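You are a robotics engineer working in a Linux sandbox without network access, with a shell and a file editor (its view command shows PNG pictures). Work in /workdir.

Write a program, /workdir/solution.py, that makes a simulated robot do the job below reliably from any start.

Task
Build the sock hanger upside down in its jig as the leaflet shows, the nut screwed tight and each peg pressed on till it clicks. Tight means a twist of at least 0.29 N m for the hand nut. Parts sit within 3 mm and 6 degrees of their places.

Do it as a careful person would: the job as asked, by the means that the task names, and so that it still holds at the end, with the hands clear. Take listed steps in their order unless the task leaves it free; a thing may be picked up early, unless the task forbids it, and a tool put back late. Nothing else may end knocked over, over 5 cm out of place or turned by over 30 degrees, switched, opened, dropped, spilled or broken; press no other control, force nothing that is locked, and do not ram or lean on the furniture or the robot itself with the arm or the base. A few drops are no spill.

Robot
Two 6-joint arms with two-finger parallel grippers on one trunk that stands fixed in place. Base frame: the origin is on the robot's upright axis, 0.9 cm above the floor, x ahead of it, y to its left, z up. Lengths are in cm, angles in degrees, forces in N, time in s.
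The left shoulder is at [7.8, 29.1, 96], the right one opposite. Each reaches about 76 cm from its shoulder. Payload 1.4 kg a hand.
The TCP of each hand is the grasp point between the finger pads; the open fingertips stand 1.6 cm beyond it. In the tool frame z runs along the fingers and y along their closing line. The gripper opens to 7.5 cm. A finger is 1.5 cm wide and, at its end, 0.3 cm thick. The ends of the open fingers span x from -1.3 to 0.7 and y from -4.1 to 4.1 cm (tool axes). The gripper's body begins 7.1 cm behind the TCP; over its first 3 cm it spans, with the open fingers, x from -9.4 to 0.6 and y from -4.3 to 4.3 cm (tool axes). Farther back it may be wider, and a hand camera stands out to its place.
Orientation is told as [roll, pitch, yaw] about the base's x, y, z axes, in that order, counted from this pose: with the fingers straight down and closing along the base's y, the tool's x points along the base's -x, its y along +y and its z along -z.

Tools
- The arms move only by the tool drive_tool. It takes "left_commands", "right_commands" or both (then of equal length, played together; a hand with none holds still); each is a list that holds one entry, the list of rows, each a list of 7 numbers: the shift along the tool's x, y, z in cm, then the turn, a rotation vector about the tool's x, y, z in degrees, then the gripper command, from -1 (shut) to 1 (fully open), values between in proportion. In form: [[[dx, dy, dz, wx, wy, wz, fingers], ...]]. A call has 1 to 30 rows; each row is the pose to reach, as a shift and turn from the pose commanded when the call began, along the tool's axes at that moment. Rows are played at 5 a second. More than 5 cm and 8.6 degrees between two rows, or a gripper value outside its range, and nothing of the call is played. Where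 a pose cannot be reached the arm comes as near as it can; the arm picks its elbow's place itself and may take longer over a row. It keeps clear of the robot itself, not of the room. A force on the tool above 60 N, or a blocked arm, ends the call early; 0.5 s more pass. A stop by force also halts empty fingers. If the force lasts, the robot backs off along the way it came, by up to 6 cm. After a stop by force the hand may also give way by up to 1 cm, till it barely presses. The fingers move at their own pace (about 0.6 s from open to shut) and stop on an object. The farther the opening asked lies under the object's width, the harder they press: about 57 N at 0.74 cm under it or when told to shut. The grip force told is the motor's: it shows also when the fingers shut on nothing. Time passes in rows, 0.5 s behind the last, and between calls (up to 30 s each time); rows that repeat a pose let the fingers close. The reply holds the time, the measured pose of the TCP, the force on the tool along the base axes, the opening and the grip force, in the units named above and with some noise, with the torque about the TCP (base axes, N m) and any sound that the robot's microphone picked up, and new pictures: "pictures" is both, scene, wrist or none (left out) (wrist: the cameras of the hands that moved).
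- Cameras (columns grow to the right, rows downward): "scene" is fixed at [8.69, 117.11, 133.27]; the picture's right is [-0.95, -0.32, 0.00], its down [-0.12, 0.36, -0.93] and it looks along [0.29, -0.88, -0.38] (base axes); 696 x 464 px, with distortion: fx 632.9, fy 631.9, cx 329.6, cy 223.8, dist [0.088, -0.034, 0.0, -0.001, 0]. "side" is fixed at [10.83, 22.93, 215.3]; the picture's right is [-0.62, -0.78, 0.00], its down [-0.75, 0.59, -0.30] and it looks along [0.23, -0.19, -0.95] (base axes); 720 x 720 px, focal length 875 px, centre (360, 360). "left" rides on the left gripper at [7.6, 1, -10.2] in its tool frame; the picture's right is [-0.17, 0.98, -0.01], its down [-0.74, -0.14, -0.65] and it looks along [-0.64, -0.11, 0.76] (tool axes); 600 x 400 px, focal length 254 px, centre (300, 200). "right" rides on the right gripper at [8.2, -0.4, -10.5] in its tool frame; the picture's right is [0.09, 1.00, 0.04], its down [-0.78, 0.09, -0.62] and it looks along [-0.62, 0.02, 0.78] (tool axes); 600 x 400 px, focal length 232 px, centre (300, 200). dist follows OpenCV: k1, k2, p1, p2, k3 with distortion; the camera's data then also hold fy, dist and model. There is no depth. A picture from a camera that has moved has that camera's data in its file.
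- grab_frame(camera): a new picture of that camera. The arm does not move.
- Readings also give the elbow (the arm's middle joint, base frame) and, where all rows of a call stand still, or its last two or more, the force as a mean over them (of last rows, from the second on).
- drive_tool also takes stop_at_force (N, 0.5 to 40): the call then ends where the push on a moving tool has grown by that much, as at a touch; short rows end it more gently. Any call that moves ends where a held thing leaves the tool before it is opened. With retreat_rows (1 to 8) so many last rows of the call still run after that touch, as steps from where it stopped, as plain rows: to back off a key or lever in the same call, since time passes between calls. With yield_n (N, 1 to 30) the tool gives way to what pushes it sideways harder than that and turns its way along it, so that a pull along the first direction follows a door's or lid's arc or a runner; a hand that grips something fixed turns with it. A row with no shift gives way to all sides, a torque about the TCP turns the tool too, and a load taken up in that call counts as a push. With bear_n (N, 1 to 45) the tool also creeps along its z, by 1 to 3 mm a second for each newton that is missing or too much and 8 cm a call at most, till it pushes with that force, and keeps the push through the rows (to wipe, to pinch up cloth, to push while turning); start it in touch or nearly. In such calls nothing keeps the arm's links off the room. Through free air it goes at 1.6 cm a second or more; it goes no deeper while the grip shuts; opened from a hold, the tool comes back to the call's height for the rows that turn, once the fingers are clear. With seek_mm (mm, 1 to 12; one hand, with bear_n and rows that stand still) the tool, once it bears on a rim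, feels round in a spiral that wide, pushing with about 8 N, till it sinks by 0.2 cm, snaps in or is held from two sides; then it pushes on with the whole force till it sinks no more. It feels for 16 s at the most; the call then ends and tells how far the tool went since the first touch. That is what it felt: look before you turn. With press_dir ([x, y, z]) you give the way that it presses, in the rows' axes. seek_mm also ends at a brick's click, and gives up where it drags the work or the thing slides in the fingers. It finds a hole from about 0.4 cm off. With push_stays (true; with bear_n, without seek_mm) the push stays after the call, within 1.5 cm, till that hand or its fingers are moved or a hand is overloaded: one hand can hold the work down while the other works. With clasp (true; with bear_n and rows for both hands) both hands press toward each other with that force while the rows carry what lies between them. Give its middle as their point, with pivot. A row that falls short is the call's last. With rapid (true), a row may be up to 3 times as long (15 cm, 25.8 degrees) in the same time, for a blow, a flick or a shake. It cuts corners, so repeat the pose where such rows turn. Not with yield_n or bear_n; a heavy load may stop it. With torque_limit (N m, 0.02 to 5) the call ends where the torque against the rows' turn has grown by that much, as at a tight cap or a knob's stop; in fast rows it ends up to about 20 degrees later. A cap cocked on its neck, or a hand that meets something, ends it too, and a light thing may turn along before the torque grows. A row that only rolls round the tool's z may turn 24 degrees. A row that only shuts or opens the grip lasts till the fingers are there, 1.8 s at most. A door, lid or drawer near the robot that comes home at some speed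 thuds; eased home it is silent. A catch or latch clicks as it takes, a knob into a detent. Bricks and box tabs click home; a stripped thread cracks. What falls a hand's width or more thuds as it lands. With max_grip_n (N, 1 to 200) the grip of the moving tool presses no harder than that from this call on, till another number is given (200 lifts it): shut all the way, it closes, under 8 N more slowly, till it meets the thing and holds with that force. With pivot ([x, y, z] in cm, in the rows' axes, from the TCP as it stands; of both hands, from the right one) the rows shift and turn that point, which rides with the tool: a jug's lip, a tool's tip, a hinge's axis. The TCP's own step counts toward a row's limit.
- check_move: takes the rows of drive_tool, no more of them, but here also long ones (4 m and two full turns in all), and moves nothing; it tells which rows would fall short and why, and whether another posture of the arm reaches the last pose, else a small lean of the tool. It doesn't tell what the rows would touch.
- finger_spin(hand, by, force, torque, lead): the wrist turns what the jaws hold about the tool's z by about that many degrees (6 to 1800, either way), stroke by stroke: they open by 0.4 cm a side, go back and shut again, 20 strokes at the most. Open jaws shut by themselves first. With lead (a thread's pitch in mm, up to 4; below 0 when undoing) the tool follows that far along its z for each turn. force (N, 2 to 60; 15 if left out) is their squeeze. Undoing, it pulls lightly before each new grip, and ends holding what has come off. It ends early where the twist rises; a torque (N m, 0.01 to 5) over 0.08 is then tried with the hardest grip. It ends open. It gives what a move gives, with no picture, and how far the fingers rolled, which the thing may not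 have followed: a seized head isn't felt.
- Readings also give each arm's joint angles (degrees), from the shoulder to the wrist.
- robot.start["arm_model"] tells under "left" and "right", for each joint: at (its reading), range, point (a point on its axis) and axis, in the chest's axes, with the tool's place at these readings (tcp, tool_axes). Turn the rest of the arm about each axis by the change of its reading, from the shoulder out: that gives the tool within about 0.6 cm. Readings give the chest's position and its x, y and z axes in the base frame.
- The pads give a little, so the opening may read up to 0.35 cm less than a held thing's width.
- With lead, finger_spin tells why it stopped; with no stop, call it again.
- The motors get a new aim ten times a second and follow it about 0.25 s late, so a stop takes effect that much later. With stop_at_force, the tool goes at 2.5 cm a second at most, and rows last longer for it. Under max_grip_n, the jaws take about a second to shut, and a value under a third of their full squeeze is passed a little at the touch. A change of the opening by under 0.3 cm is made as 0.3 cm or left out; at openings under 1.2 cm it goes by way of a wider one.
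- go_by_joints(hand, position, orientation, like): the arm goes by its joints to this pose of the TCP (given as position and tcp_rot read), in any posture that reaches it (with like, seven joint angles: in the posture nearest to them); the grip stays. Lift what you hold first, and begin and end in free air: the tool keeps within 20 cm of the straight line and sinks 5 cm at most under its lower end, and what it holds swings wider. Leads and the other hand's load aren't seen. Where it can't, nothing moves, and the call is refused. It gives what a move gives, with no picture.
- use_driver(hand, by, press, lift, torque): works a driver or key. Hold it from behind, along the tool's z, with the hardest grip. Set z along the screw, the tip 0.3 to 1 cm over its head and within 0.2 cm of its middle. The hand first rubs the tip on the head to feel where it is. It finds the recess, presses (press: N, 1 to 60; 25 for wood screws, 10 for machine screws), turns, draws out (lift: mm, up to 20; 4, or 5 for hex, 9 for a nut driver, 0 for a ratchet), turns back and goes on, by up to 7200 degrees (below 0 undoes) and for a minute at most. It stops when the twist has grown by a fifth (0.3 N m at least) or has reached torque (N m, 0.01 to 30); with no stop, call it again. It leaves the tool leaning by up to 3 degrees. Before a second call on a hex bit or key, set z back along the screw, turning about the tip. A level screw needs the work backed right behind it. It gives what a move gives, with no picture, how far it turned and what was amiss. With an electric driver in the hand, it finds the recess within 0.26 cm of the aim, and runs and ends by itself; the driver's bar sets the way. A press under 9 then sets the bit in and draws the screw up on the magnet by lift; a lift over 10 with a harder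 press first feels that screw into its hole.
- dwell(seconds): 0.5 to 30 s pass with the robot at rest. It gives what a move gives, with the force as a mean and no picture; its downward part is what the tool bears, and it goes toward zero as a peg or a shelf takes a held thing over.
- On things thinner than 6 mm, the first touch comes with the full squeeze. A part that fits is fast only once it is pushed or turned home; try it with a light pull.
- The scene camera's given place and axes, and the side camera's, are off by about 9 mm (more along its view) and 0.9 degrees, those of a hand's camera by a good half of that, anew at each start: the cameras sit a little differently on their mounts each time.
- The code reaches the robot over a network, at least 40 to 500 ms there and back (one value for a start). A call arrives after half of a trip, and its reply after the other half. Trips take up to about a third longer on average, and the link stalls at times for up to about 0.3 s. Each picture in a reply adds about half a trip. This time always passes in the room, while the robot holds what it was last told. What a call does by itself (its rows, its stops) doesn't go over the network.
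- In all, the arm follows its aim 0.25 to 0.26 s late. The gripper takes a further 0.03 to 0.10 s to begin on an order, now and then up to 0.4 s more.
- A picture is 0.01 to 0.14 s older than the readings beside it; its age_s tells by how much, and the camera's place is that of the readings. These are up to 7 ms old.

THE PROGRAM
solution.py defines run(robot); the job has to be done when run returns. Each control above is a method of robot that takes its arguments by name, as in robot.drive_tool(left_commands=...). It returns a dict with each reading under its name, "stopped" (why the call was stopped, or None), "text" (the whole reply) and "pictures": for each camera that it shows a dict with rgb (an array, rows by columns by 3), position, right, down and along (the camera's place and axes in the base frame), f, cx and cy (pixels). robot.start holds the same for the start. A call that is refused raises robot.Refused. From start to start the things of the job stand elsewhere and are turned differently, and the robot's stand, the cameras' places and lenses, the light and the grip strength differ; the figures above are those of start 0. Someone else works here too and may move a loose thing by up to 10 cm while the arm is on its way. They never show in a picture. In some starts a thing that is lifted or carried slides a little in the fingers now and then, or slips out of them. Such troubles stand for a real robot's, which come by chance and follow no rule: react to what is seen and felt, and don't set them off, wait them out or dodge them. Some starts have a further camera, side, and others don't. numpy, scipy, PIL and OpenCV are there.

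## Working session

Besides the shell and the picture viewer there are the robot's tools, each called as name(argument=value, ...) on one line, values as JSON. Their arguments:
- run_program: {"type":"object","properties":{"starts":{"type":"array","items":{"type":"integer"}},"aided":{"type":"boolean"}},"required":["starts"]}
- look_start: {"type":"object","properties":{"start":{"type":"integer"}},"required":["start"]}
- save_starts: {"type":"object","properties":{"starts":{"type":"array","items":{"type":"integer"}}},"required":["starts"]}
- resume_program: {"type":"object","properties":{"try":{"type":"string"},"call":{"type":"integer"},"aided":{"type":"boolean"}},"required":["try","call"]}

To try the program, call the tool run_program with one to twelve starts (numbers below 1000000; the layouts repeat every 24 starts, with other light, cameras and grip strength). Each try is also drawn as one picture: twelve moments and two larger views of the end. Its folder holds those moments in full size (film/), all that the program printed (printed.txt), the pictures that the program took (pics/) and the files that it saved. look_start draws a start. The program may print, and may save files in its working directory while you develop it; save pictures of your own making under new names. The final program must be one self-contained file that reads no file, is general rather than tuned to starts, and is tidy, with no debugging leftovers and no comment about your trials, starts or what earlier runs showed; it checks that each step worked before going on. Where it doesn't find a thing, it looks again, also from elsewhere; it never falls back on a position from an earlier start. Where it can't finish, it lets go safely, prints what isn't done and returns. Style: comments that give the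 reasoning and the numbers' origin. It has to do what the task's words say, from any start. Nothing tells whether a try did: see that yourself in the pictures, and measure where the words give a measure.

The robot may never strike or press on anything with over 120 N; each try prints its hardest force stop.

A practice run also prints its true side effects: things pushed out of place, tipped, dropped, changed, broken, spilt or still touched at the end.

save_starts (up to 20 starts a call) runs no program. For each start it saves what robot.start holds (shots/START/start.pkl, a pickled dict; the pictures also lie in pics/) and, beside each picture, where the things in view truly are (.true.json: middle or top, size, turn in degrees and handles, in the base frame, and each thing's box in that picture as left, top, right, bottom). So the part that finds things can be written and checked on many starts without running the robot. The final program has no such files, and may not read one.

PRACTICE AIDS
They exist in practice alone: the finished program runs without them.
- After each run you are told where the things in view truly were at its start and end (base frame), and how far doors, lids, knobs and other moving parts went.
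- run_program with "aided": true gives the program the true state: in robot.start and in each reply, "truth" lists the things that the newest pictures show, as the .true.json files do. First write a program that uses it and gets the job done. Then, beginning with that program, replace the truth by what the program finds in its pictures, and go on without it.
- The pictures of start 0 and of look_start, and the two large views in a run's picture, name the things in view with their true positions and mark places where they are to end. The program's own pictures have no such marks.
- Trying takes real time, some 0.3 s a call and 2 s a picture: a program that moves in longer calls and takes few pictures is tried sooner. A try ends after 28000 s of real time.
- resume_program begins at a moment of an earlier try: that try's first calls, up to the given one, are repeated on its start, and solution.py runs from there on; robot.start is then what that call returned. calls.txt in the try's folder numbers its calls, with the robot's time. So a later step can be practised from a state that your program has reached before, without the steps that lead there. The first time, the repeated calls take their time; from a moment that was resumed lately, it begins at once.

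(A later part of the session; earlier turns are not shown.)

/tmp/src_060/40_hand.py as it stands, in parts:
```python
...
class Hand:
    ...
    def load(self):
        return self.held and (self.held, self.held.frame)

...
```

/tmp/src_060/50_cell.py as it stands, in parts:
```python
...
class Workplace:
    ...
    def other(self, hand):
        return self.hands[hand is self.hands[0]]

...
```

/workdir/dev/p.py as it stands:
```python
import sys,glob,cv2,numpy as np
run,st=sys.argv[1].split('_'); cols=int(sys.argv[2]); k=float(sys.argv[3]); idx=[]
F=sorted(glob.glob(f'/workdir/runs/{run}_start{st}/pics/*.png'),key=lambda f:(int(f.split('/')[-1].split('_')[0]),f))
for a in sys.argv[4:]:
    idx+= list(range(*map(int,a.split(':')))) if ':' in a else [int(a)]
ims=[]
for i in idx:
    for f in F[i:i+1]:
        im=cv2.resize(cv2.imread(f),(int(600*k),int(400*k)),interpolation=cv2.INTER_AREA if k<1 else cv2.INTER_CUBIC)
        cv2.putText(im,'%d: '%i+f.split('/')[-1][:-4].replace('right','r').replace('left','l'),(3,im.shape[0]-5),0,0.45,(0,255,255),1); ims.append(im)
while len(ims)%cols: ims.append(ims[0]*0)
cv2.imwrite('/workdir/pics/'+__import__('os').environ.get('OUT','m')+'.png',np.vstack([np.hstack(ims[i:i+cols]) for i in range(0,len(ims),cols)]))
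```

View /workdir/runs/062_start47/film.png

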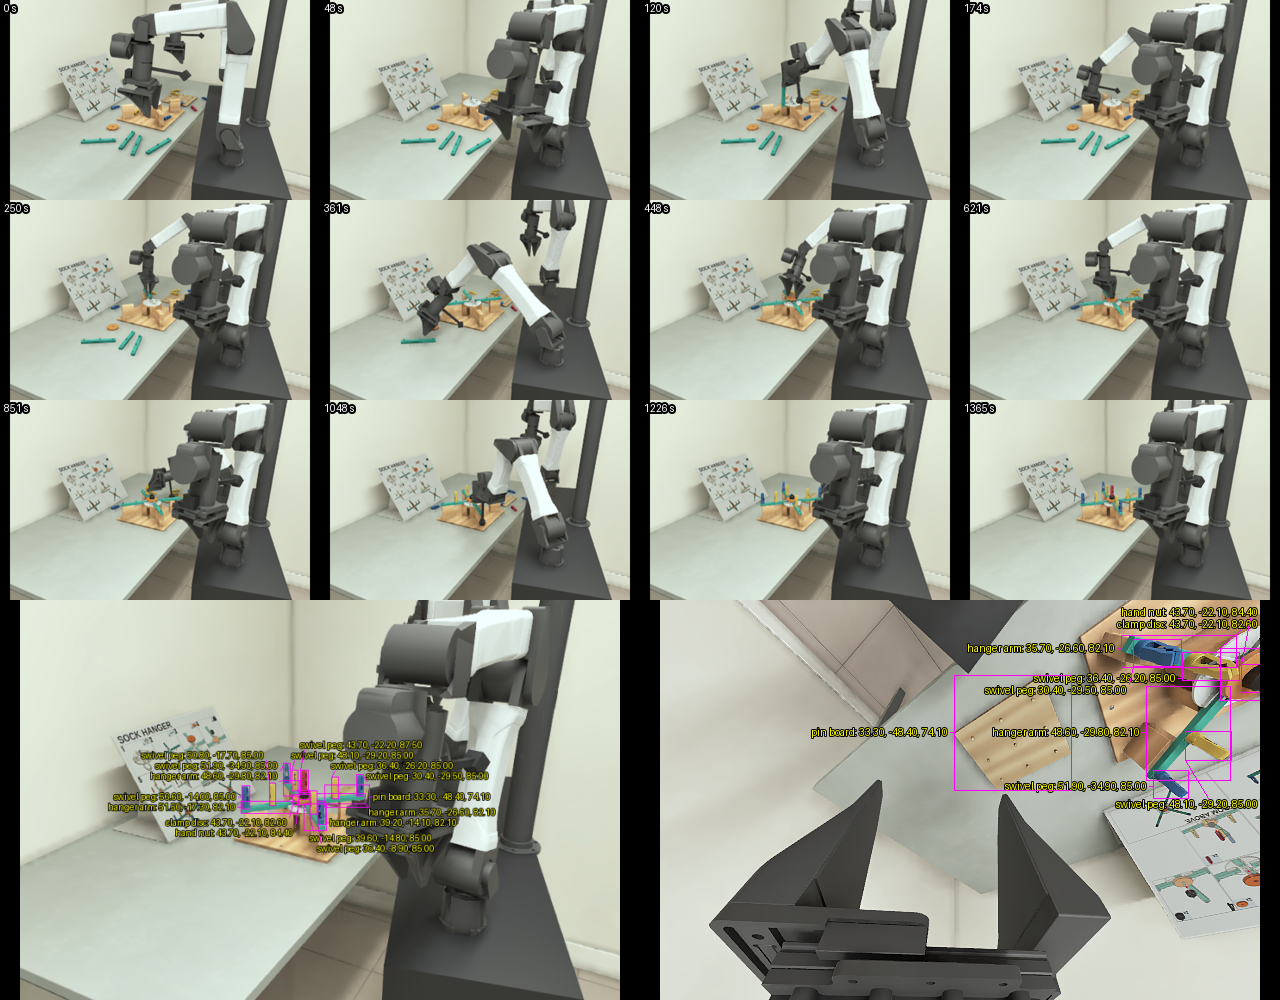

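View /workdir/runs/062_start45/film.png

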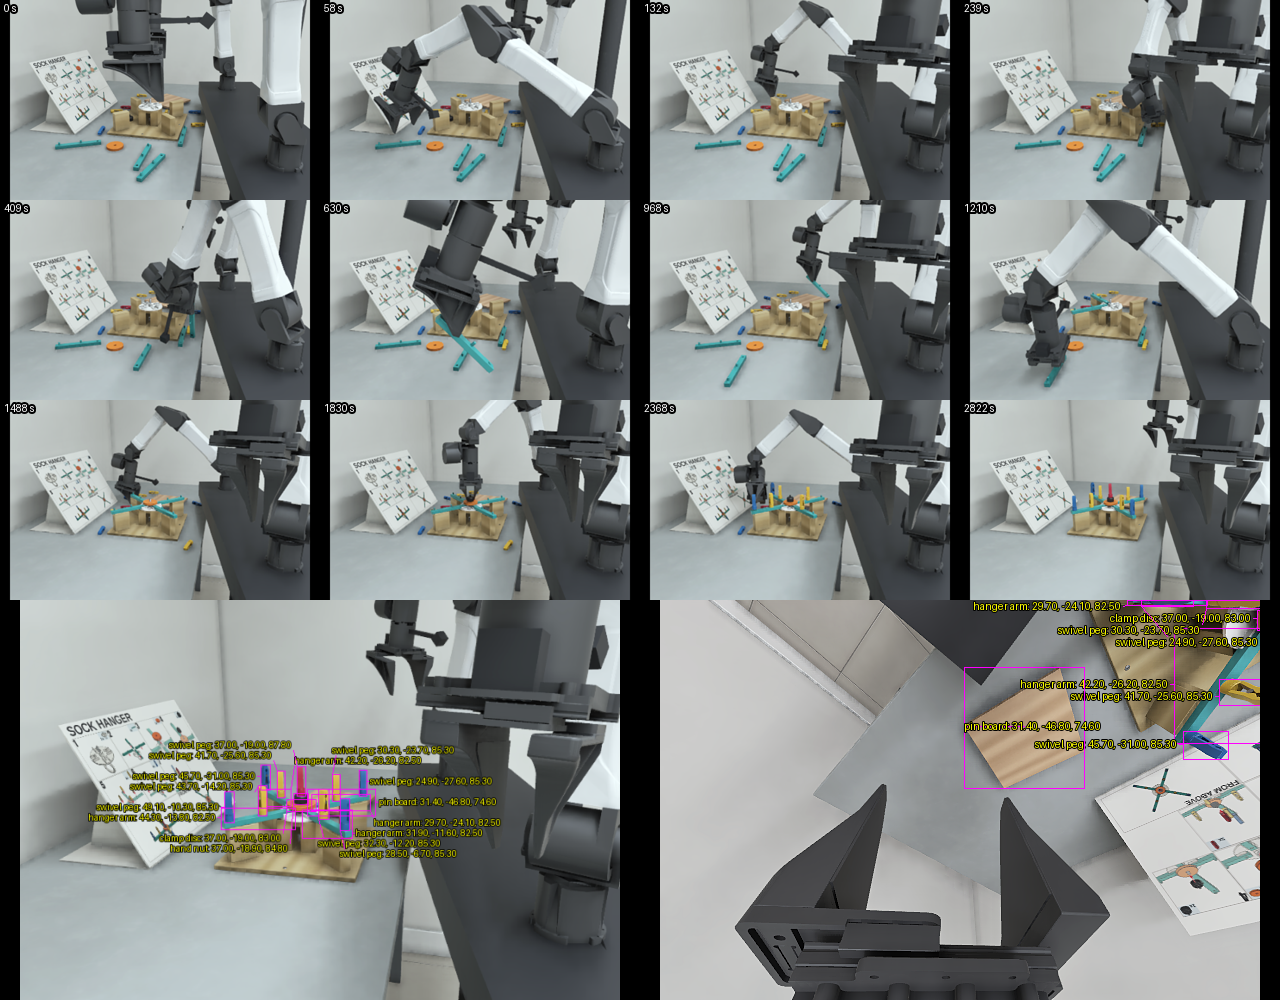

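```bash
cd /workdir; ls runs/062_start110/pics | wc -l; cat runs/062_start110/printed.txt; ls -la --time-style=full-iso runs/062_start110 runs/062_start109 | cut -c30-; ls -t runs/062_start110/pics | head -3; ls runs/062_start45/pics/*.png | wc -l; df -h /workdir | tail -1; free -m; n=$(ls runs/062_start110/pics/*.png | wc -l); [ $n -gt 12 ] && python dev/p.py 062_110 4 0.5 $((n-12)):$n
```

```text
1968


 4096 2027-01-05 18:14:48.735456471 +0000 .
 4096 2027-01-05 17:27:49.547353432 +0000 ..
27651 1970-01-01 00:00:00.000000000 +0000 calls.txt
 4096 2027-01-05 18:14:48.239456453 +0000 film
91494 1970-01-01 00:00:00.000000000 +0000 film.png
20480 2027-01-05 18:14:11.430192465 +0000 pics
   66 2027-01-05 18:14:11.659455116 +0000 printed.txt
53790 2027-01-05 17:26:38.292770385 +0000 solution.py



4096 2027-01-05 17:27:12.203352067 +0000 .
4096 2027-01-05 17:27:49.547353432 +0000 ..
5168 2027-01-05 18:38:48.588117029 +0000 .link
9632 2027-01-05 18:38:45.019825892 +0000 pics
   0 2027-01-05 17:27:12.081830401 +0000 printed.txt
3790 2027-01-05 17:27:11.728567782 +0000 solution.py
000_left.json
000_left.png
000_right.json
327
/dev/vda        252G   21G   61G  26% /
               total        used        free      shared  buff/cache   available
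Mem:            3984         395        3532          13         320        3588
Swap:              0           0           0
```

```bash
cd /workdir; python dev/p.py 062_110 6 0.35 20:984:27; ls runs/062_start110/.link | head -5; ls runs/062_start110/pics | sort -n | tail -2
```

```text
answer0
answer1
answer10
answer100
answer1000
2524_right.json
2524_right.png
```

View /workdir/pics/m.png

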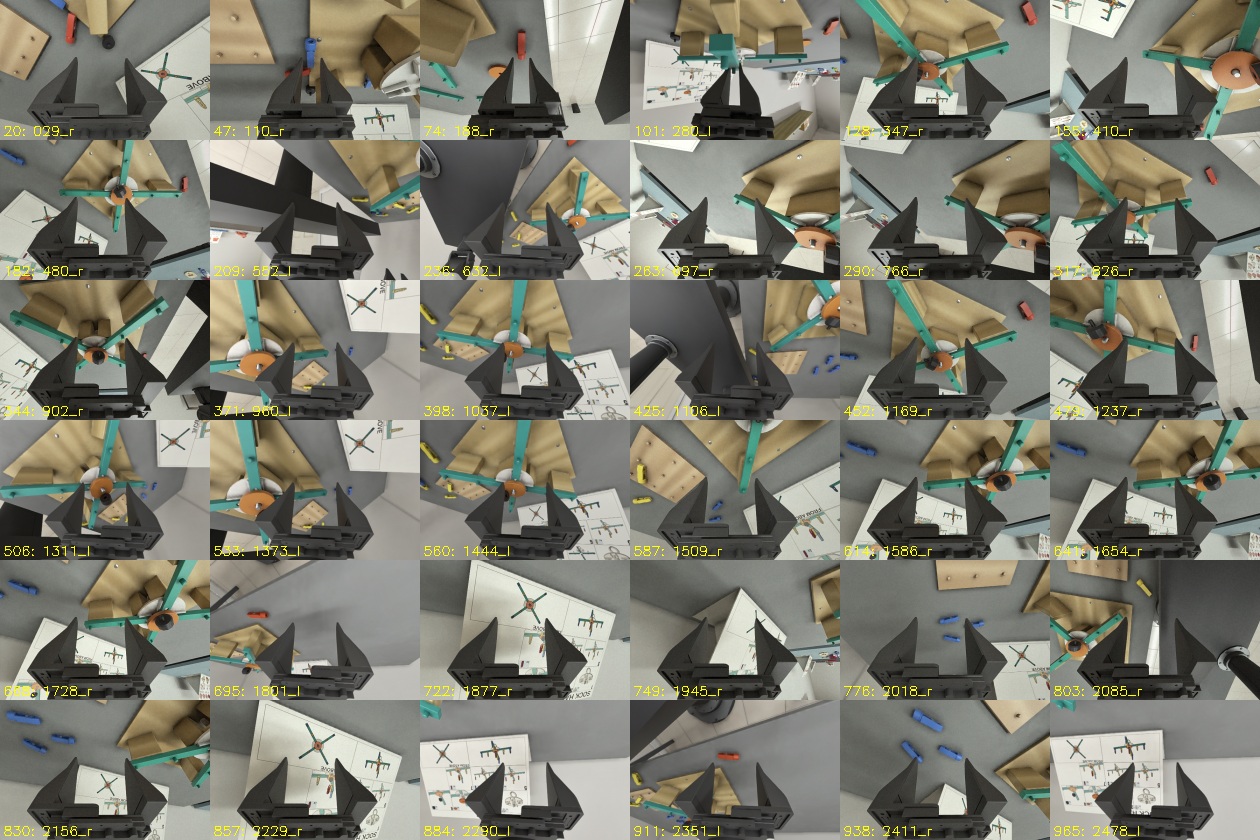

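```bash
cd /workdir; python dev/p.py 062_110 5 0.42 112:132; OUT=n python dev/p.py 062_110 3 0.7 155 182 371 506 533 614
```

```text
(no output)
```

View /workdir/pics/m.png

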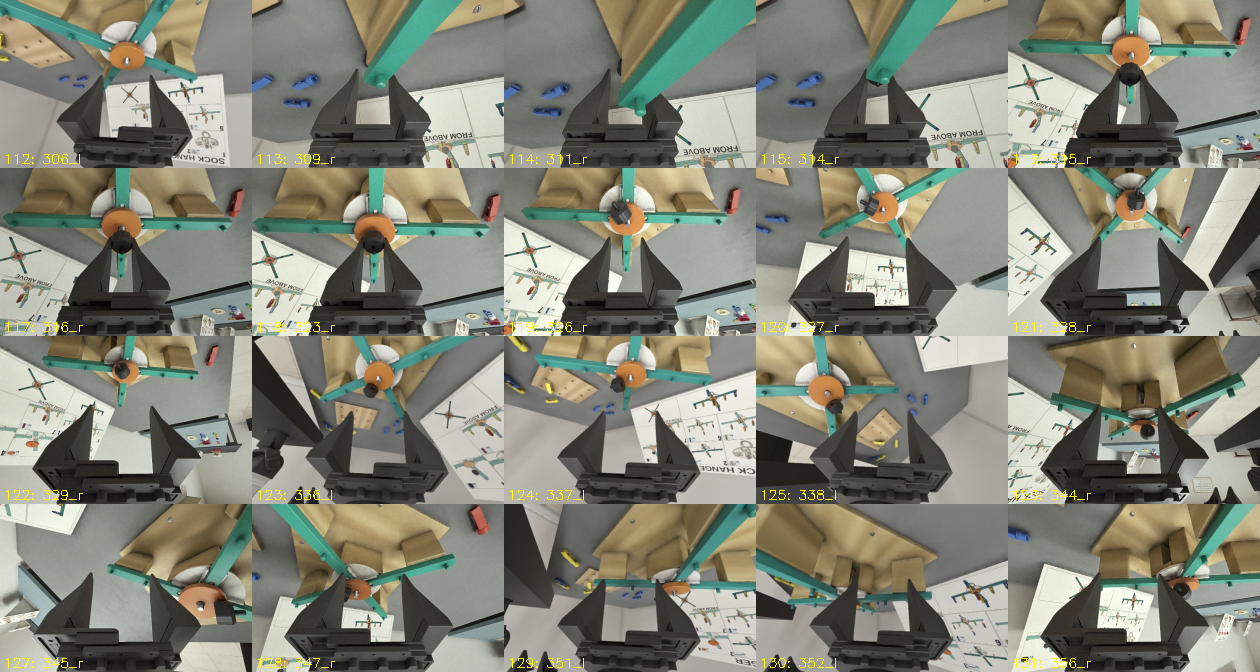

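View /workdir/pics/n.png

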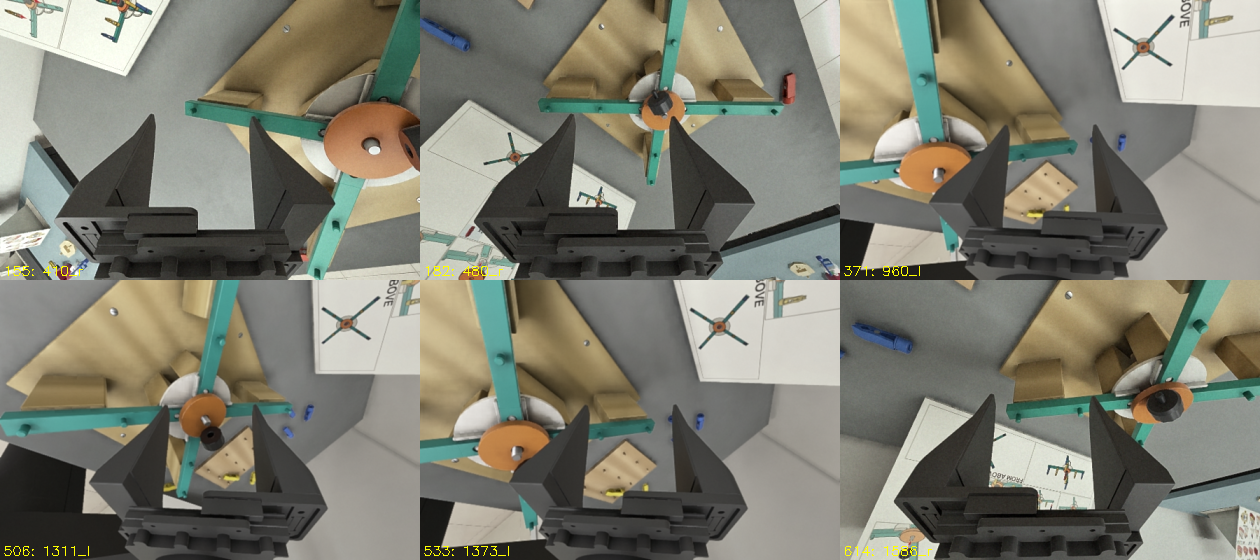

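```bash
cd /workdir; python - <<'E'
import cv2,numpy as np
ims=[cv2.resize(cv2.imread(f'runs/062_start110/pics/{n}_right.png')[60:240,220:400],None,fx=2.3,fy=2.3,interpolation=cv2.INTER_CUBIC) for n in (314,315,316,323,326,327)]
im=np.vstack([np.hstack(ims[:3]),np.hstack(ims[3:])])
cv2.imwrite('pics/m.png',np.uint8(255*(im/255.)**0.6))
E
cat src/68_fasten.py | sed -n 1,125p; sed -n '/def line_up/,/def relax/p' src/40_hand.py
```

```text
# ---------------------------------------------------------------------------
# Fastening: the nut's thread and the pegs' snaps
# ---------------------------------------------------------------------------

class Fastener(Handler):
    # In N cm: what the task asks, and what is aimed at, since the reading scatters. Once the nut is down, a step
    # of 14 degrees adds 10 to 30, and the thread bears over 140.
    ASKED, TIGHT = 29, 62
    tight_fit = True  # of the pegs, till one has snapped home under a light push

    def grips_on(self, seat, low, high, width):
        """The ways to grip a round part on its seat: a hand, a grasp, and its longest clockwise run of yaws."""
        grips, middle = [], seat.pose(self.scale)[:3, 3]
        for tilt, hand in itertools.product((0, 12, 24, 34, 42, 49, 56), self.hands):
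            if grips and tilt > max(grips[0][1].tilt, 42):  # leaning farther than needed weakens the push
                break
            grasp, runs = Grasp(0, low, high, 0, tilt, width, 0), [[]]
            for yaw in range(180, -180, -7):
                tool = pose(middle, turn(Z * yaw)) @ grasp.tool
                links = hand.model.links_for(np.array([tool, nudged(tool, Z * 4.5)]))
                if joint_room(links).min() > 4 and self.cost_at(hand, links[0], width + SPARE, self.obstacles(hand, seat.part)) < 3:
                    runs[-1].append(yaw)
                else:
                    runs.append([])
            if any(runs):
                grips.append((hand, grasp, max(runs, key=len)))
        if not grips:
            raise Setback(f"no hand reaches the {seat.part.kind}")
        return grips

    def watch(self, hand, seat):
        """See how far down a part on its seat has come, and how a peg leans; tells whether it showed."""
        self.estimator.loosen(seat.part, doubt((0.02, 0.02, 0.15), 3 if seat.part.kind == "peg" else 0.2))
        self.rattle(3)
        return self.look(hand, [self.jig, self.hub, seat.base, seat.part])[-1]

    def tighten(self, seat):
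        """Screw the nut down stroke by stroke. The tool has to lean to reach it, so it swings about the screw."""
        nut = seat.part
        hand, grasp, yaws = max(self.grips_on(seat, 0.4, 1.3, 2 * NUT_RADIUS), key=lambda grip: len(grip[2]) - 8 * grip[1].cost)
        opening = grasp.width * self.scale + 1.5 * SPARE
        dbg("TIGHTEN", hand.side, grasp.label, yaws[0], yaws[-1])  #DBG

        def path(angles, rise):
            return [hand.model.links_for(pose(nut.position + Z * rise, turn(Z * yaw)) @ grasp.tool) for yaw in angles]

        self.travel(hand, path(yaws, 3.5)[0], opening, picture=True)
        # The wrist feels this share of the twist, on top of what it reads at each step while the nut runs freely.
        share, idle, strains = math.cos(grasp.tilt * RAD), np.full(len(yaws[2::2]), 15.0), []
        for _ in range(11 * 360 // (7 * len(yaws))):  # the thread is about eight turns long
            self.watch(hand, seat)
            dbg("  stroke", self.miss(nut, seat), truth_of(nut, self.scale))  #DBG
            tool = pose(nut.position, turn(Z * yaws[0])) @ grasp.tool
            hand.settle(tool, within=0.16)
            self.shut(hand, nut, grasp, tool)
            felt = hand.wring(path(yaws[2::2], -0.1), idle + share * self.TIGHT)
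            hand.grip(opening)
            strains += [twist for twist in (felt - idle) / share if twist > self.ASKED]
            idle = np.fmin(idle, felt + 3)
            # Slippery pads slide round the nut before the aim is reached: a dozen steps above what is asked will do.
            if len(strains) > 12 or max(strains, default=0) > self.TIGHT:
                for arm in (part for part in self.hanger if part.kind == "arm"):  # the disc drags them round, up to the ribs
                    self.estimator.loosen_together([arm], apply(arm.pose, self.hole(arm)), doubt(0.03, (0.2, 0.2, 1)))
                hand.move(nudged(hand.model.pose, Z * 3.5), picture=True)
                self.watch(hand, seat)
                dbg("  TIGHT", self.miss(nut, seat), truth_of(nut, self.scale), np.round(strains))  #DBG
                return self.miss(nut, seat)[2] < 0.4
            hand.follow(path(yaws[2 * np.isfinite(felt).sum()::-1], 0.2), picture=True)
        return False

    def click(self, hand, peg, leans=(0,)):
        """Press a peg that stands on its stud, harder each time, till it snaps home; tells whether it did."""
        joints, start, foot = hand.model.joints, hand.model.pose, peg.position
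        # Push fits take up to 38 N, and about four fifths of the commanded force get past the joints' friction.
        pushes = [(force, hand.strongest_push(foot, force, leans)) for force in np.geomspace(9, 50, 16)]
        with contextlib.suppress(Setback):
            for force, offset in pushes:
                if hand.heard_snap:
                    self.tight_fit = force > 24
                if offset is None or hand.heard_snap or hand.strayed or norm((hand.model.pose - start)[:3, 3]) > 3.5:
                    break
                hand.play([joints + offset])
                hand.strayed = force > 14 and hand.reply[hand.side + "_force"][2] < force / 2  # the robot has dropped the command
                dbg("  press %.0f" % force, hand.reply[hand.side + "_force"], (hand.model.pose - start)[:3, 3], turn_of(hand.model.pose[:3, :3] @ start[:3, :3].T).round(1), hand.heard_snap, lean_of(peg, self.scale))  #DBG
        return hand.heard_snap

    def drag(self, leg):
        """How far the held peg has drawn its stud along, if the hanger shows tipped and turned that way."""
        peg, base = leg.part, leg.seat.base
        to_base, to_stud = carried(base.position, self.hub.position), carried(peg.position, base.position)[:3]
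        play = to_base @ doubt((0.1, 0.1, 0.5), (2, 2, 4)) @ to_base.T
        guess = play @ to_stud.T @ np.linalg.solve(to_stud @ play @ to_stud.T + 0.2**2 * np.eye(3), self.miss(peg, leg.seat) - Z * 0.5)
        fit = self.fit(leg.hand, leg.hand.picture(), base, play, guess)
        dbg("  drag", to_stud @ fit.change[:6], "%.2f" % fit.support)  #DBG
        return to_stud @ fit.change[:6] * (fit.support > 0.7)

    def clings(self, leg):
        """Whether the held peg stays on its stud when it is lifted a little and drawn aside, with about 4 N.

        The hub's seat is 8 mm deep, so the hanger can't come far along; the soft arm gives way instead.
        """
        hand, peg = leg.hand, leg.part
        hand.relax()
        hand.lift(peg.position, 0.65)
        step = np.eye(6)[0] * 1.6 / norm((peg.position - MOUNT[hand.side])[:2]) / RAD
        step = min(step, -step, key=lambda step: self.cost_at(hand, hand.model.links + step, hand.gap, self.obstacles(hand)))
        for _ in range(2):  # one that stands as high as the stud's top may be held there by friction: draw again
            hand.jog(step)
            miss = self.sight(leg) - self.drag(leg)
            dbg("  pull", miss, truth_of(peg, self.scale), "BASE", truth_of(leg.seat.base, self.scale))  #DBG
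            if norm(miss[:2]) > 0.7 or not 0.8 < miss[2] < 2:
                break
        return norm(miss[:2]) < 0.7 and miss[2] < 2

    def plug(self, leg):
        """Get the held peg onto its stud and press it; tells whether it has clicked.

        The socket grips the stud at once, the harder the deeper, and short of the click it stands 3 to 7 mm high.
        A loose fit shows that it has found the stud by giving way to 8 N, a tight one only to the full push,
        or by not lifting off.
        """
        hand, peg, landed = leg.hand, leg.part, None
        hand.heard_snap = False

    def line_up(self, point, target, within):
        """Bring a point of the tool to where the shoulder alone will let it down on the target."""
        for count in range(10):
            at = apply(self.model.pose, point)
            rates = jacobian(self.side, self.model.links, at)[:3]
            landing = np.eye(3)[:2] - np.outer(rates[:2, 1] / rates[2, 1], Z)
            miss = landing @ (target - at)
            dbg('     line', -miss, 'air %.2f' % (at - target)[2])  #DBG
            wanted = self.small_step(landing @ rates, miss)
            air = (at - target)[2] + min(rates[2] @ wanted, 0)
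            if air < 0.1:
                self.lift(at, 0.3 - air)
            elif norm(miss) > within + 0.003 * count:
                self.pulse(wanted)
            else:
                break

    def shaken(self, aim, strength):
        """Rows that shake the wrist about a command: that frees its friction, so a part can centre itself."""
        return [aim + strength * self.LEAD[1] * (0, 0, 0, pitch, swivel, pitch) for pitch, swivel in
                ((1, 0), (-1, 1), (1, -1), (-1, 1), (0, -1), (0, 0))]

    def land(self, point, target):
        """Let a point of the tool down by the shoulder, till it bears on the target or has dropped past it."""
        at = apply(self.model.pose, point)
        middle = self.model.joints + self.lead.mean(0)
        down = np.eye(6)[1] * (self.lead[1, 1] + ((target - at)[2] - 0.7) / jacobian(self.side, self.model.links, at)[2, 1])
        # The wrist leans against the landing, but by less than would move it in the air.
        brace = np.clip(self.push_offset(at, -Z * 2), 0.6 * self.lead[0], 0.6 * self.lead[1]) * (0, 0, 0, 1, 1, 1)
        self.play([middle + 0.5 * down, middle + down, middle + down + brace])
        for _ in range(3):  # where friction has held the shoulder back, go on for as long as the point sinks
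            height = apply(self.model.pose, point)[2]
            if height > target[2] + 0.12:
                self.play([self.aim + 0.45 * np.eye(6)[1]])
            if apply(self.model.pose, point)[2] > height - 0.05 and height < target[2] + 0.6:
                break

    def sink(self, point, force, depth, strength, rub=0):
        """Push a point of the tool straight down with a light force, shaking the wrist.

        With rub, it first rubs along the closing line with that force, and twists by as many degrees, while the push grows.
        """
        joints, tool, at = self.model.joints, self.model.pose, apply(self.model.pose, point)
        step = self.model.links_for(nudged(tool, -Z * depth)) - self.model.links
        lead = np.where(step < 0, *self.lead) * ramp(np.abs(step), 0, 0.2) * (0, 1, 1, 0.5, 0, 0)
        down, across = step + lead + self.push_offset(at, -Z * force), self.push_offset(at, tool[:3, 1] * rub)
        twist = self.model.links_for(pose(at, turn(Z * rub)) @ pose(-at) @ tool) - self.model.links
        rubbing = [joints + down * (0.35 + 0.04 * row) + across * math.sin(1.3 * row) + twist * math.sin(0.8 * row) for row in range(16 * (rub > 0))]
        self.play(rubbing + [joints + down] + self.shaken(joints + down, strength), picture=True)

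    def push_offset(self, point, force):
        """How far beyond their angles the joints must be commanded to press with a force at a point."""
        return jacobian(self.side, self.model.links, point)[:3].T @ force / RAD / self.STIFFNESS

    def strongest_push(self, point, force, leans):
        """The offsets that press down with a force, or None if the robot would count the arm as blocked.

        It does once a joint trails by 30 degrees or the tool by 40. A push that leans outward bends the soft wrist less.
        """
        outward, axes = unit((point - MOUNT[self.side]) * (1, 1, 0)), chain(self.side, self.model.links)[2]
        offsets = (self.push_offset(point, force * (outward * math.tan(lean * RAD) - Z)) for lean in leans)
        return next((offset for offset in offsets if np.abs(offset).max() < 29 and norm(offset @ axes) < 40), None)

    def wring(self, path, limits):
        """Turn clockwise step by step, till the twist (N cm) passes that step's limit or the grip slips; gives the twists.

        Only the wrist's last joint is asked: the others' friction is far greater than the twist.
        """
        twists = np.full(len(path), np.nan)
        with contextlib.suppress(Setback):
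            for step, links in enumerate(path):
                self.follow([links], free=not np.any(twists > 15))
                twists[step] = (self.STIFFNESS * (self.aim - self.model.joints - self.LEAD[1]))[5]
                dbg("     twist %.0f" % twists[step])  #DBG
                if twists[step] > limits[step]:
                    break
        self.relax()
        return twists

    def relax(self):
```

View /workdir/pics/m.png

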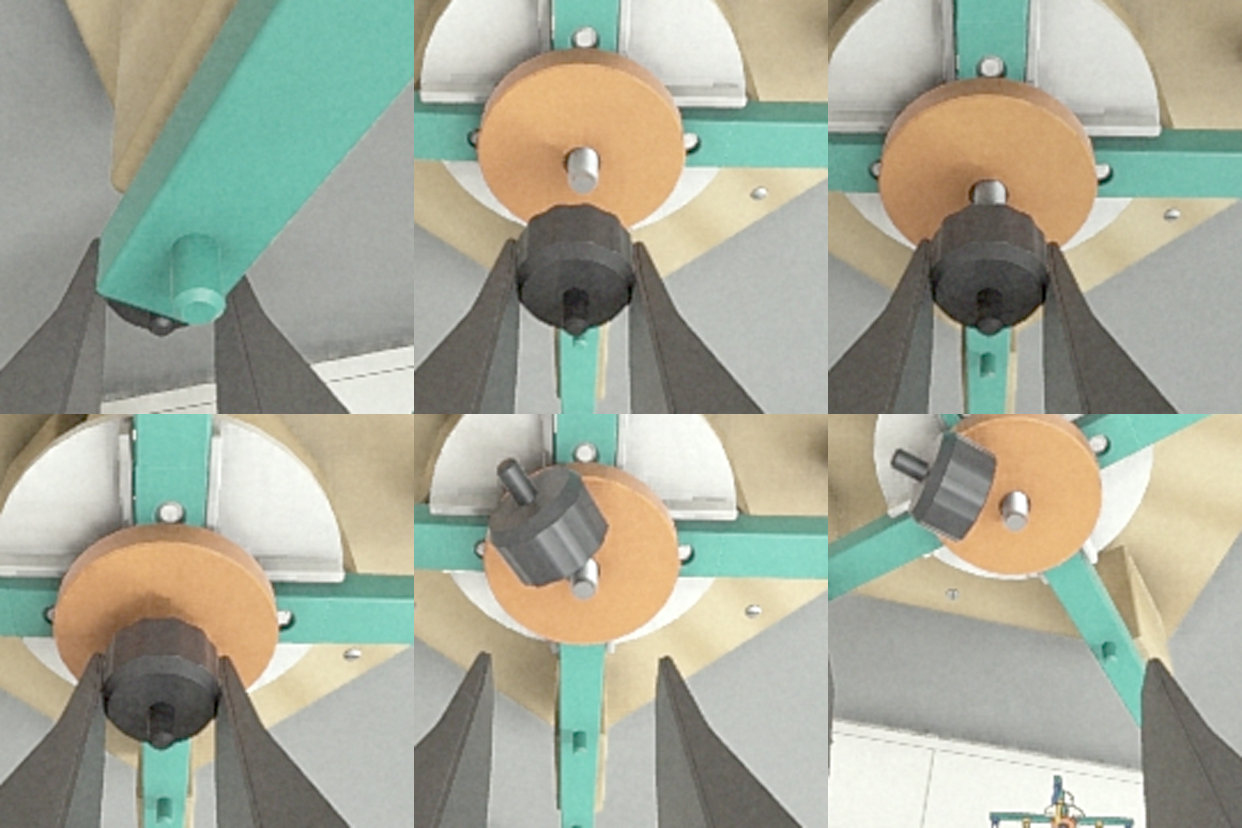

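```bash
cd /workdir; python dev/p.py 062_45 6 0.35 52:124:2; cat dev/resume.py dev/callof.sh; sed -n '/def relax/,$p' src/40_hand.py; sed -n '/def jog/,/def pulse/p' src/40_hand.py
```

```text
def run(robot):
    import glob, re
    for f in sorted(glob.glob('/workdir/runs/*/dbg.txt'))[::-1]:
        names = [m.group(1) for m in re.finditer(r'SAVED (\S+) clock (\S+)', open(f).read()) if abs(float(m.group(2)) - robot.start['clock']) < 0.051]
        if names:
            job, *_ = restore(robot, f.replace('dbg.txt', names[-1] + '.pkl'))
            if norm(np.subtract(job.hands[0].reply['left_position'], robot.start['left_position'])) < 1.5 and norm(np.subtract(job.hands[1].reply['right_position'], robot.start['right_position'])) < 1.5: break
    else:
        raise SystemExit('no checkpoint')
    dbg('RESUME', f, names)
    try:
        if not job.seats: job.persist(job.make_ready)
        for m in KIT:
            job.persist(job.fill, m)
            if m == globals().get('UNTIL'): return
        job.persist(job.withdraw)
    finally:
        final_truth(robot)
        flush_pic()
#!/bin/bash
# callof.sh RUN START : checkpoints with their call numbers
d=$(ls -d /workdir/runs/*$1_start$2); grep "^SAVED" $d/dbg.txt | awk '{c[$2]=$4} END{for(k in c) print c[k], k}' | sort -n | while read t n; do echo -n "$n=$(awk -v t=$t '$2==t{print $1}' $d/calls.txt | tail -1) "; done; echo
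    def relax(self):
        """Command the joints to where they are, so that they push no more."""
        self.resync()
        with contextlib.suppress(Setback):
            self.play([self.model.joints + self.lead.mean(0)])
        self.resync()

    def rest(self):
        """A stop of the other arm sets this one's command to its readings too; so make it that already."""
        self.resync()
        if np.abs(self.aim - self.model.joints).max() > 0.3:
            self.play([self.model.joints])

    def grip(self, opening, picture=False):
        self.play([self.aim] * 2, opening, picture)

    def picture(self):
        data = self.reply["pictures"].get(self.side) or self.robot.grab_frame(camera=self.side)["pictures"][self.side]
        picture = Picture(data, self.gains, self.model)
        picture.hidden = picture.mask([self.fingers, self.palm], 1.0, 3)
        return picture


    def jog(self, step):
        """Turn one joint a little; friction holds the others just where they are."""
        self.play([self.model.joints + step + np.select([step < 0, step > 0], self.lead, self.lead.mean(0))])

    def lift(self, at, rise):
        """Raise a point a little, by the shoulder alone."""
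        self.jog(np.eye(6)[1] * rise / jacobian(self.side, self.model.links, at)[2, 1])
        self.learn(-np.eye(6)[1], 0.5)

    def line_up(self, point, target, within):
        """Bring a point of the tool to where the shoulder alone will let it down on the target."""
        for count in range(10):
            at = apply(self.model.pose, point)
            rates = jacobian(self.side, self.model.links, at)[:3]
            landing = np.eye(3)[:2] - np.outer(rates[:2, 1] / rates[2, 1], Z)
            miss = landing @ (target - at)
            dbg('     line', -miss, 'air %.2f' % (at - target)[2])  #DBG
            wanted = self.small_step(landing @ rates, miss)
            air = (at - target)[2] + min(rates[2] @ wanted, 0)
            if air < 0.1:
                self.lift(at, 0.3 - air)
            elif norm(miss) > within + 0.003 * count:
                self.pulse(wanted)
            else:
                break

    def shaken(self, aim, strength):
        """Rows that shake the wrist about a command: that frees its friction, so a part can centre itself."""
        return [aim + strength * self.LEAD[1] * (0, 0, 0, pitch, swivel, pitch) for pitch, swivel in
                ((1, 0), (-1, 1), (1, -1), (-1, 1), (0, -1), (0, 0))]

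    def land(self, point, target):
        """Let a point of the tool down by the shoulder, till it bears on the target or has dropped past it."""
        at = apply(self.model.pose, point)
        middle = self.model.joints + self.lead.mean(0)
        down = np.eye(6)[1] * (self.lead[1, 1] + ((target - at)[2] - 0.7) / jacobian(self.side, self.model.links, at)[2, 1])
        # The wrist leans against the landing, but by less than would move it in the air.
        brace = np.clip(self.push_offset(at, -Z * 2), 0.6 * self.lead[0], 0.6 * self.lead[1]) * (0, 0, 0, 1, 1, 1)
        self.play([middle + 0.5 * down, middle + down, middle + down + brace])
        for _ in range(3):  # where friction has held the shoulder back, go on for as long as the point sinks
            height = apply(self.model.pose, point)[2]
            if height > target[2] + 0.12:
                self.play([self.aim + 0.45 * np.eye(6)[1]])
            if apply(self.model.pose, point)[2] > height - 0.05 and height < target[2] + 0.6:
                break

    def sink(self, point, force, depth, strength, rub=0):
        """Push a point of the tool straight down with a light force, shaking the wrist.

        With rub, it first rubs along the closing line with that force, and twists by as many degrees, while the push grows.
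        """
        joints, tool, at = self.model.joints, self.model.pose, apply(self.model.pose, point)
        step = self.model.links_for(nudged(tool, -Z * depth)) - self.model.links
        lead = np.where(step < 0, *self.lead) * ramp(np.abs(step), 0, 0.2) * (0, 1, 1, 0.5, 0, 0)
        down, across = step + lead + self.push_offset(at, -Z * force), self.push_offset(at, tool[:3, 1] * rub)
        twist = self.model.links_for(pose(at, turn(Z * rub)) @ pose(-at) @ tool) - self.model.links
        rubbing = [joints + down * (0.35 + 0.04 * row) + across * math.sin(1.3 * row) + twist * math.sin(0.8 * row) for row in range(16 * (rub > 0))]
        self.play(rubbing + [joints + down] + self.shaken(joints + down, strength), picture=True)

    def push_offset(self, point, force):
        """How far beyond their angles the joints must be commanded to press with a force at a point."""
        return jacobian(self.side, self.model.links, point)[:3].T @ force / RAD / self.STIFFNESS

    def strongest_push(self, point, force, leans):
        """The offsets that press down with a force, or None if the robot would count the arm as blocked.

        It does once a joint trails by 30 degrees or the tool by 40. A push that leans outward bends the soft wrist less.
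        """
        outward, axes = unit((point - MOUNT[self.side]) * (1, 1, 0)), chain(self.side, self.model.links)[2]
        offsets = (self.push_offset(point, force * (outward * math.tan(lean * RAD) - Z)) for lean in leans)
        return next((offset for offset in offsets if np.abs(offset).max() < 29 and norm(offset @ axes) < 40), None)

    def wring(self, path, limits):
        """Turn clockwise step by step, till the twist (N cm) passes that step's limit or the grip slips; gives the twists.

        Only the wrist's last joint is asked: the others' friction is far greater than the twist.
        """
        twists = np.full(len(path), np.nan)
        with contextlib.suppress(Setback):
            for step, links in enumerate(path):
                self.follow([links], free=not np.any(twists > 15))
                twists[step] = (self.STIFFNESS * (self.aim - self.model.joints - self.LEAD[1]))[5]
                dbg("     twist %.0f" % twists[step])  #DBG
                if twists[step] > limits[step]:
                    break
        self.relax()
        return twists

    def relax(self):
        """Command the joints to where they are, so that they push no more."""
        self.resync()
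        with contextlib.suppress(Setback):
            self.play([self.model.joints + self.lead.mean(0)])
        self.resync()

    def rest(self):
        """A stop of the other arm sets this one's command to its readings too; so make it that already."""
        self.resync()
        if np.abs(self.aim - self.model.joints).max() > 0.3:
            self.play([self.model.joints])

    def grip(self, opening, picture=False):
        self.play([self.aim] * 2, opening, picture)

    def picture(self):
        data = self.reply["pictures"].get(self.side) or self.robot.grab_frame(camera=self.side)["pictures"][self.side]
        picture = Picture(data, self.gains, self.model)
        picture.hidden = picture.mask([self.fingers, self.palm], 1.0, 3)
        return picture
```

View /workdir/pics/m.png

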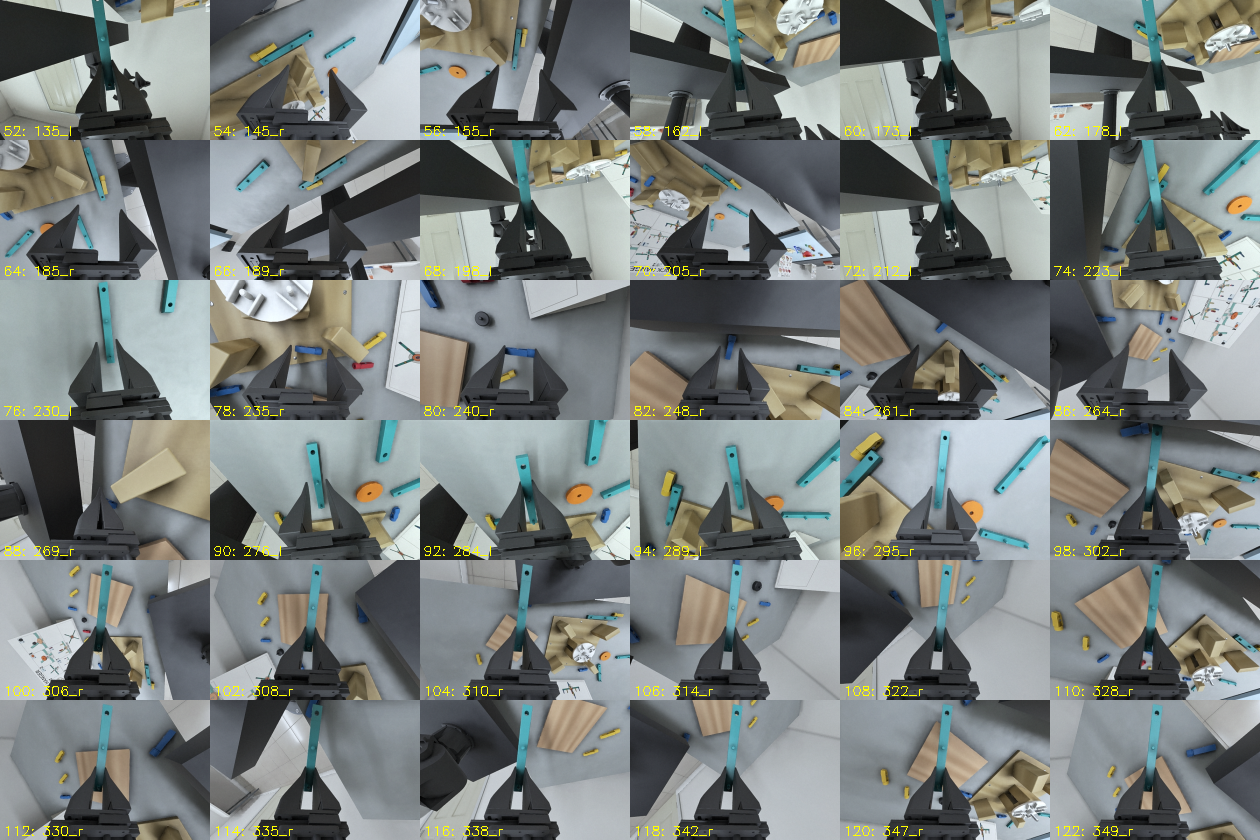

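```bash
cd /workdir; cat > dev/top.py <<'E'
import sys,glob,cv2,json,numpy as np
run,st=sys.argv[1].split('_'); cx,cy,z,r=map(float,sys.argv[2:6]); a,b,n=map(int,sys.argv[6:9])
F=sorted(glob.glob(f'/workdir/runs/{run}_start{st}/pics/*.png'),key=lambda f:(int(f.split('/')[-1].split('_')[0]),f))
s=np.linspace(-r,r,150); G=np.stack([*np.meshgrid(cx+s,cy-s),np.full((150,150),z)],-1); ims=[]
for i,f in list(enumerate(F))[a:b]:
    c=json.load(open(f[:-3]+'json')); q=(G-c['position'])@np.array([c['right'],c['down'],c['along']]).T
    px=np.float32(q[...,:2]/np.maximum(q[...,2:],1e-3)*c['f']+(c['cx'],c['cy']))
    if not(30<px[75,75,0]<570 and 20<px[75,75,1]<260): continue
    im=cv2.remap(cv2.imread(f),px,None,cv2.INTER_LINEAR); cv2.putText(im,str(i),(3,145),0,0.5,(0,255,255),1); ims.append(im)
ims=[ims[int(k)] for k in np.unique(np.linspace(0,len(ims)-1,n).astype(int))]
while len(ims)%8: ims.append(ims[0]*0)
cv2.imwrite('/workdir/pics/m.png',np.vstack([np.hstack(ims[i:i+8]) for i in range(0,len(ims),8)]))
E
python dev/top.py 062_45 29 -46 74.6 17 80 330 32
```

```text
(no output)
```

View /workdir/pics/m.png

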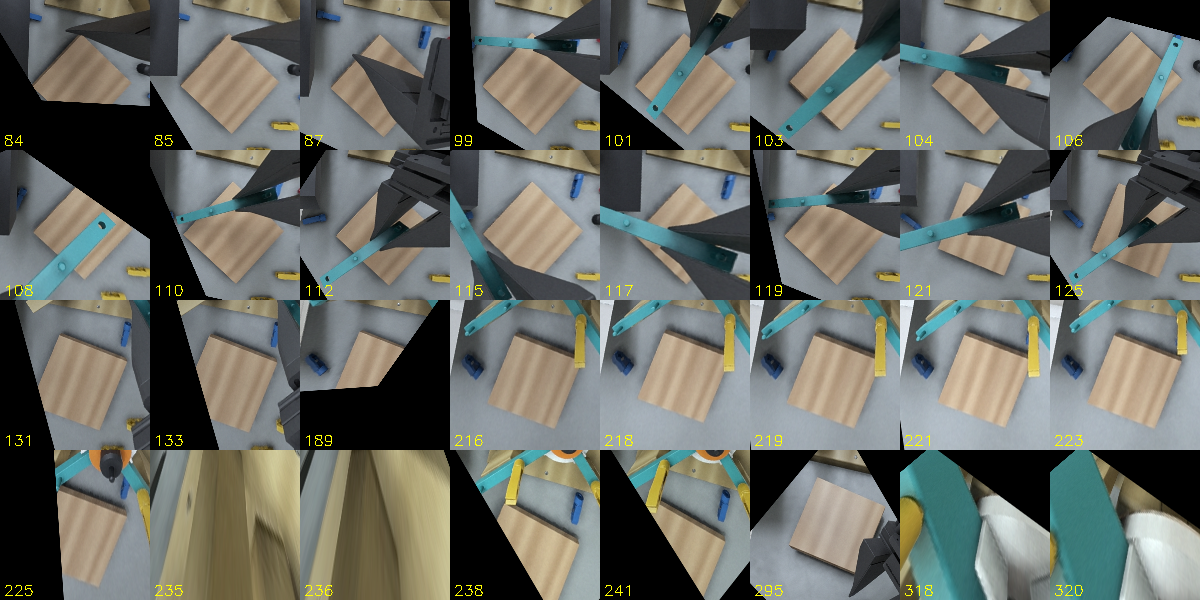

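```bash
cd /workdir; python - <<'E'
import cv2,numpy as np,glob
F=sorted(glob.glob('/workdir/runs/062_start45/pics/*.png'),key=lambda f:(int(f.split('/')[-1].split('_')[0]),f))
print([f[-14:] for f in F[119:122]])
cv2.imwrite('pics/m.png',np.hstack([cv2.resize(cv2.imread(f)[0:260,140:440],None,fx=1.4,fy=1.4,interpolation=cv2.INTER_CUBIC) for f in F[119:122]]))
import json
for f in F[119:122]: c=json.load(open(f[:-3]+'json')); print(c['position'],c['along'])
E
for s in 84 83 82 81 80; do dev/callof.sh 052 $s | cut -c1-200; done
```

```text
['/344_right.png', '/347_right.png', '/348_right.png']
[18.3, -42.41, 93.43] [0.5225, 0.1603, -0.8374]
[20.04, -50.56, 93.69] [0.5329, 0.1603, -0.8308]
[18.35, -50.78, 108.22] [0.2543, 0.2049, -0.9452]
stock=26 teal1.0=82 teal2.0=111 teal3.0=147 teal4.0=166 orange1.0=183 dark0.5=204 dark1.0=476 yellow0.5=511 yellow1.0=543 yellow1.5=574 yellow2.0=595 yellow2.5=627 yellow3.0=654 yellow3.5=690 yellow4.
stock=23 teal1.0=101 teal2.0=135 teal3.0=190 teal4.0=225 orange1.0=254 dark0.5=274 dark1.0=493 yellow0.5=526 yellow1.0=546 yellow1.5=576 yellow2.0=600 yellow2.5=636 yellow3.0=657 yellow3.5=737 yellow4
stock=25 teal1.0=75 teal2.0=114 teal3.0=136 teal4.0=165 orange1.0=187 dark0.5=210 dark1.0=475 yellow0.5=505 yellow1.0=529 yellow1.5=561 yellow2.0=583 yellow2.5=617 yellow3.0=641 yellow3.5=674 yellow4.
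stock=23 teal1.0=132 teal2.0=156 teal3.0=174 teal4.0=200 orange1.0=220 dark0.5=237 dark1.0=446 yellow1.0=477 yellow1.5=515 yellow2.0=543 yellow2.5=577 yellow3.0=614 yellow3.5=643 yellow4.0=667 blue0.5
stock=24 teal1.0=158 teal2.0=205 teal3.0=261 teal4.0=295 orange1.0=311 dark0.5=331 dark1.0=565 yellow0.5=599 yellow1.0=648 yellow1.5=681 yellow2.0=712 yellow2.5=745 yellow3.0=766 yellow4.0=808 blue1.0
```

View /workdir/pics/m.png

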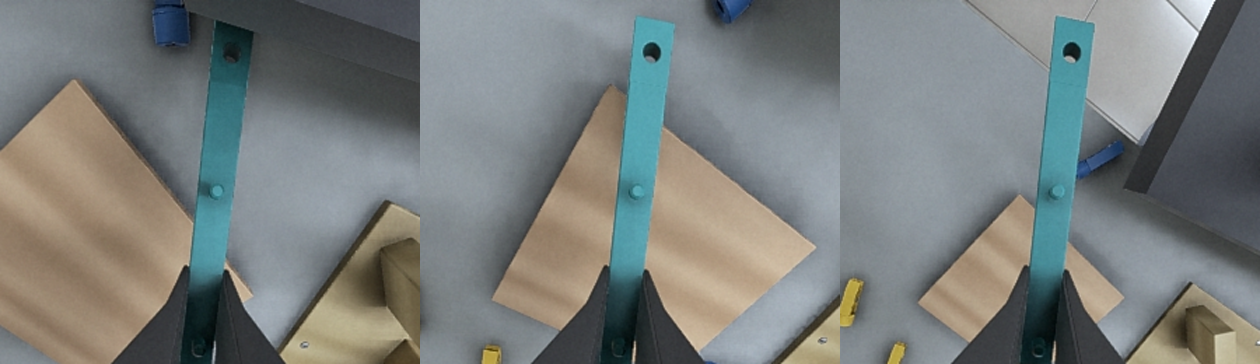

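```bash
cd /workdir; python - <<'E'
import glob,json,re,collections
B={};other=collections.defaultdict(set)
for f in glob.glob('shots/*/**/*.true.json',recursive=True):
    s=int(f.split('/')[1]); d=json.load(open(f)); L=d if isinstance(d,list) else next(v for v in d.values() if isinstance(v,list))
    for t in L:
        if t['name']=='pin board': B[s]=(t.get('tilt'),t['foot_top_z'])
        elif t['name']!='swivel peg' and (t.get('tilt') or 0)>20: other[t['name']].add((s,t['tilt']))
print(len(glob.glob('shots/*')),{s:v for s,v in sorted(B.items()) if v[0]},len(B),dict(other))
E
```

```text
40 {} 10 {}
```

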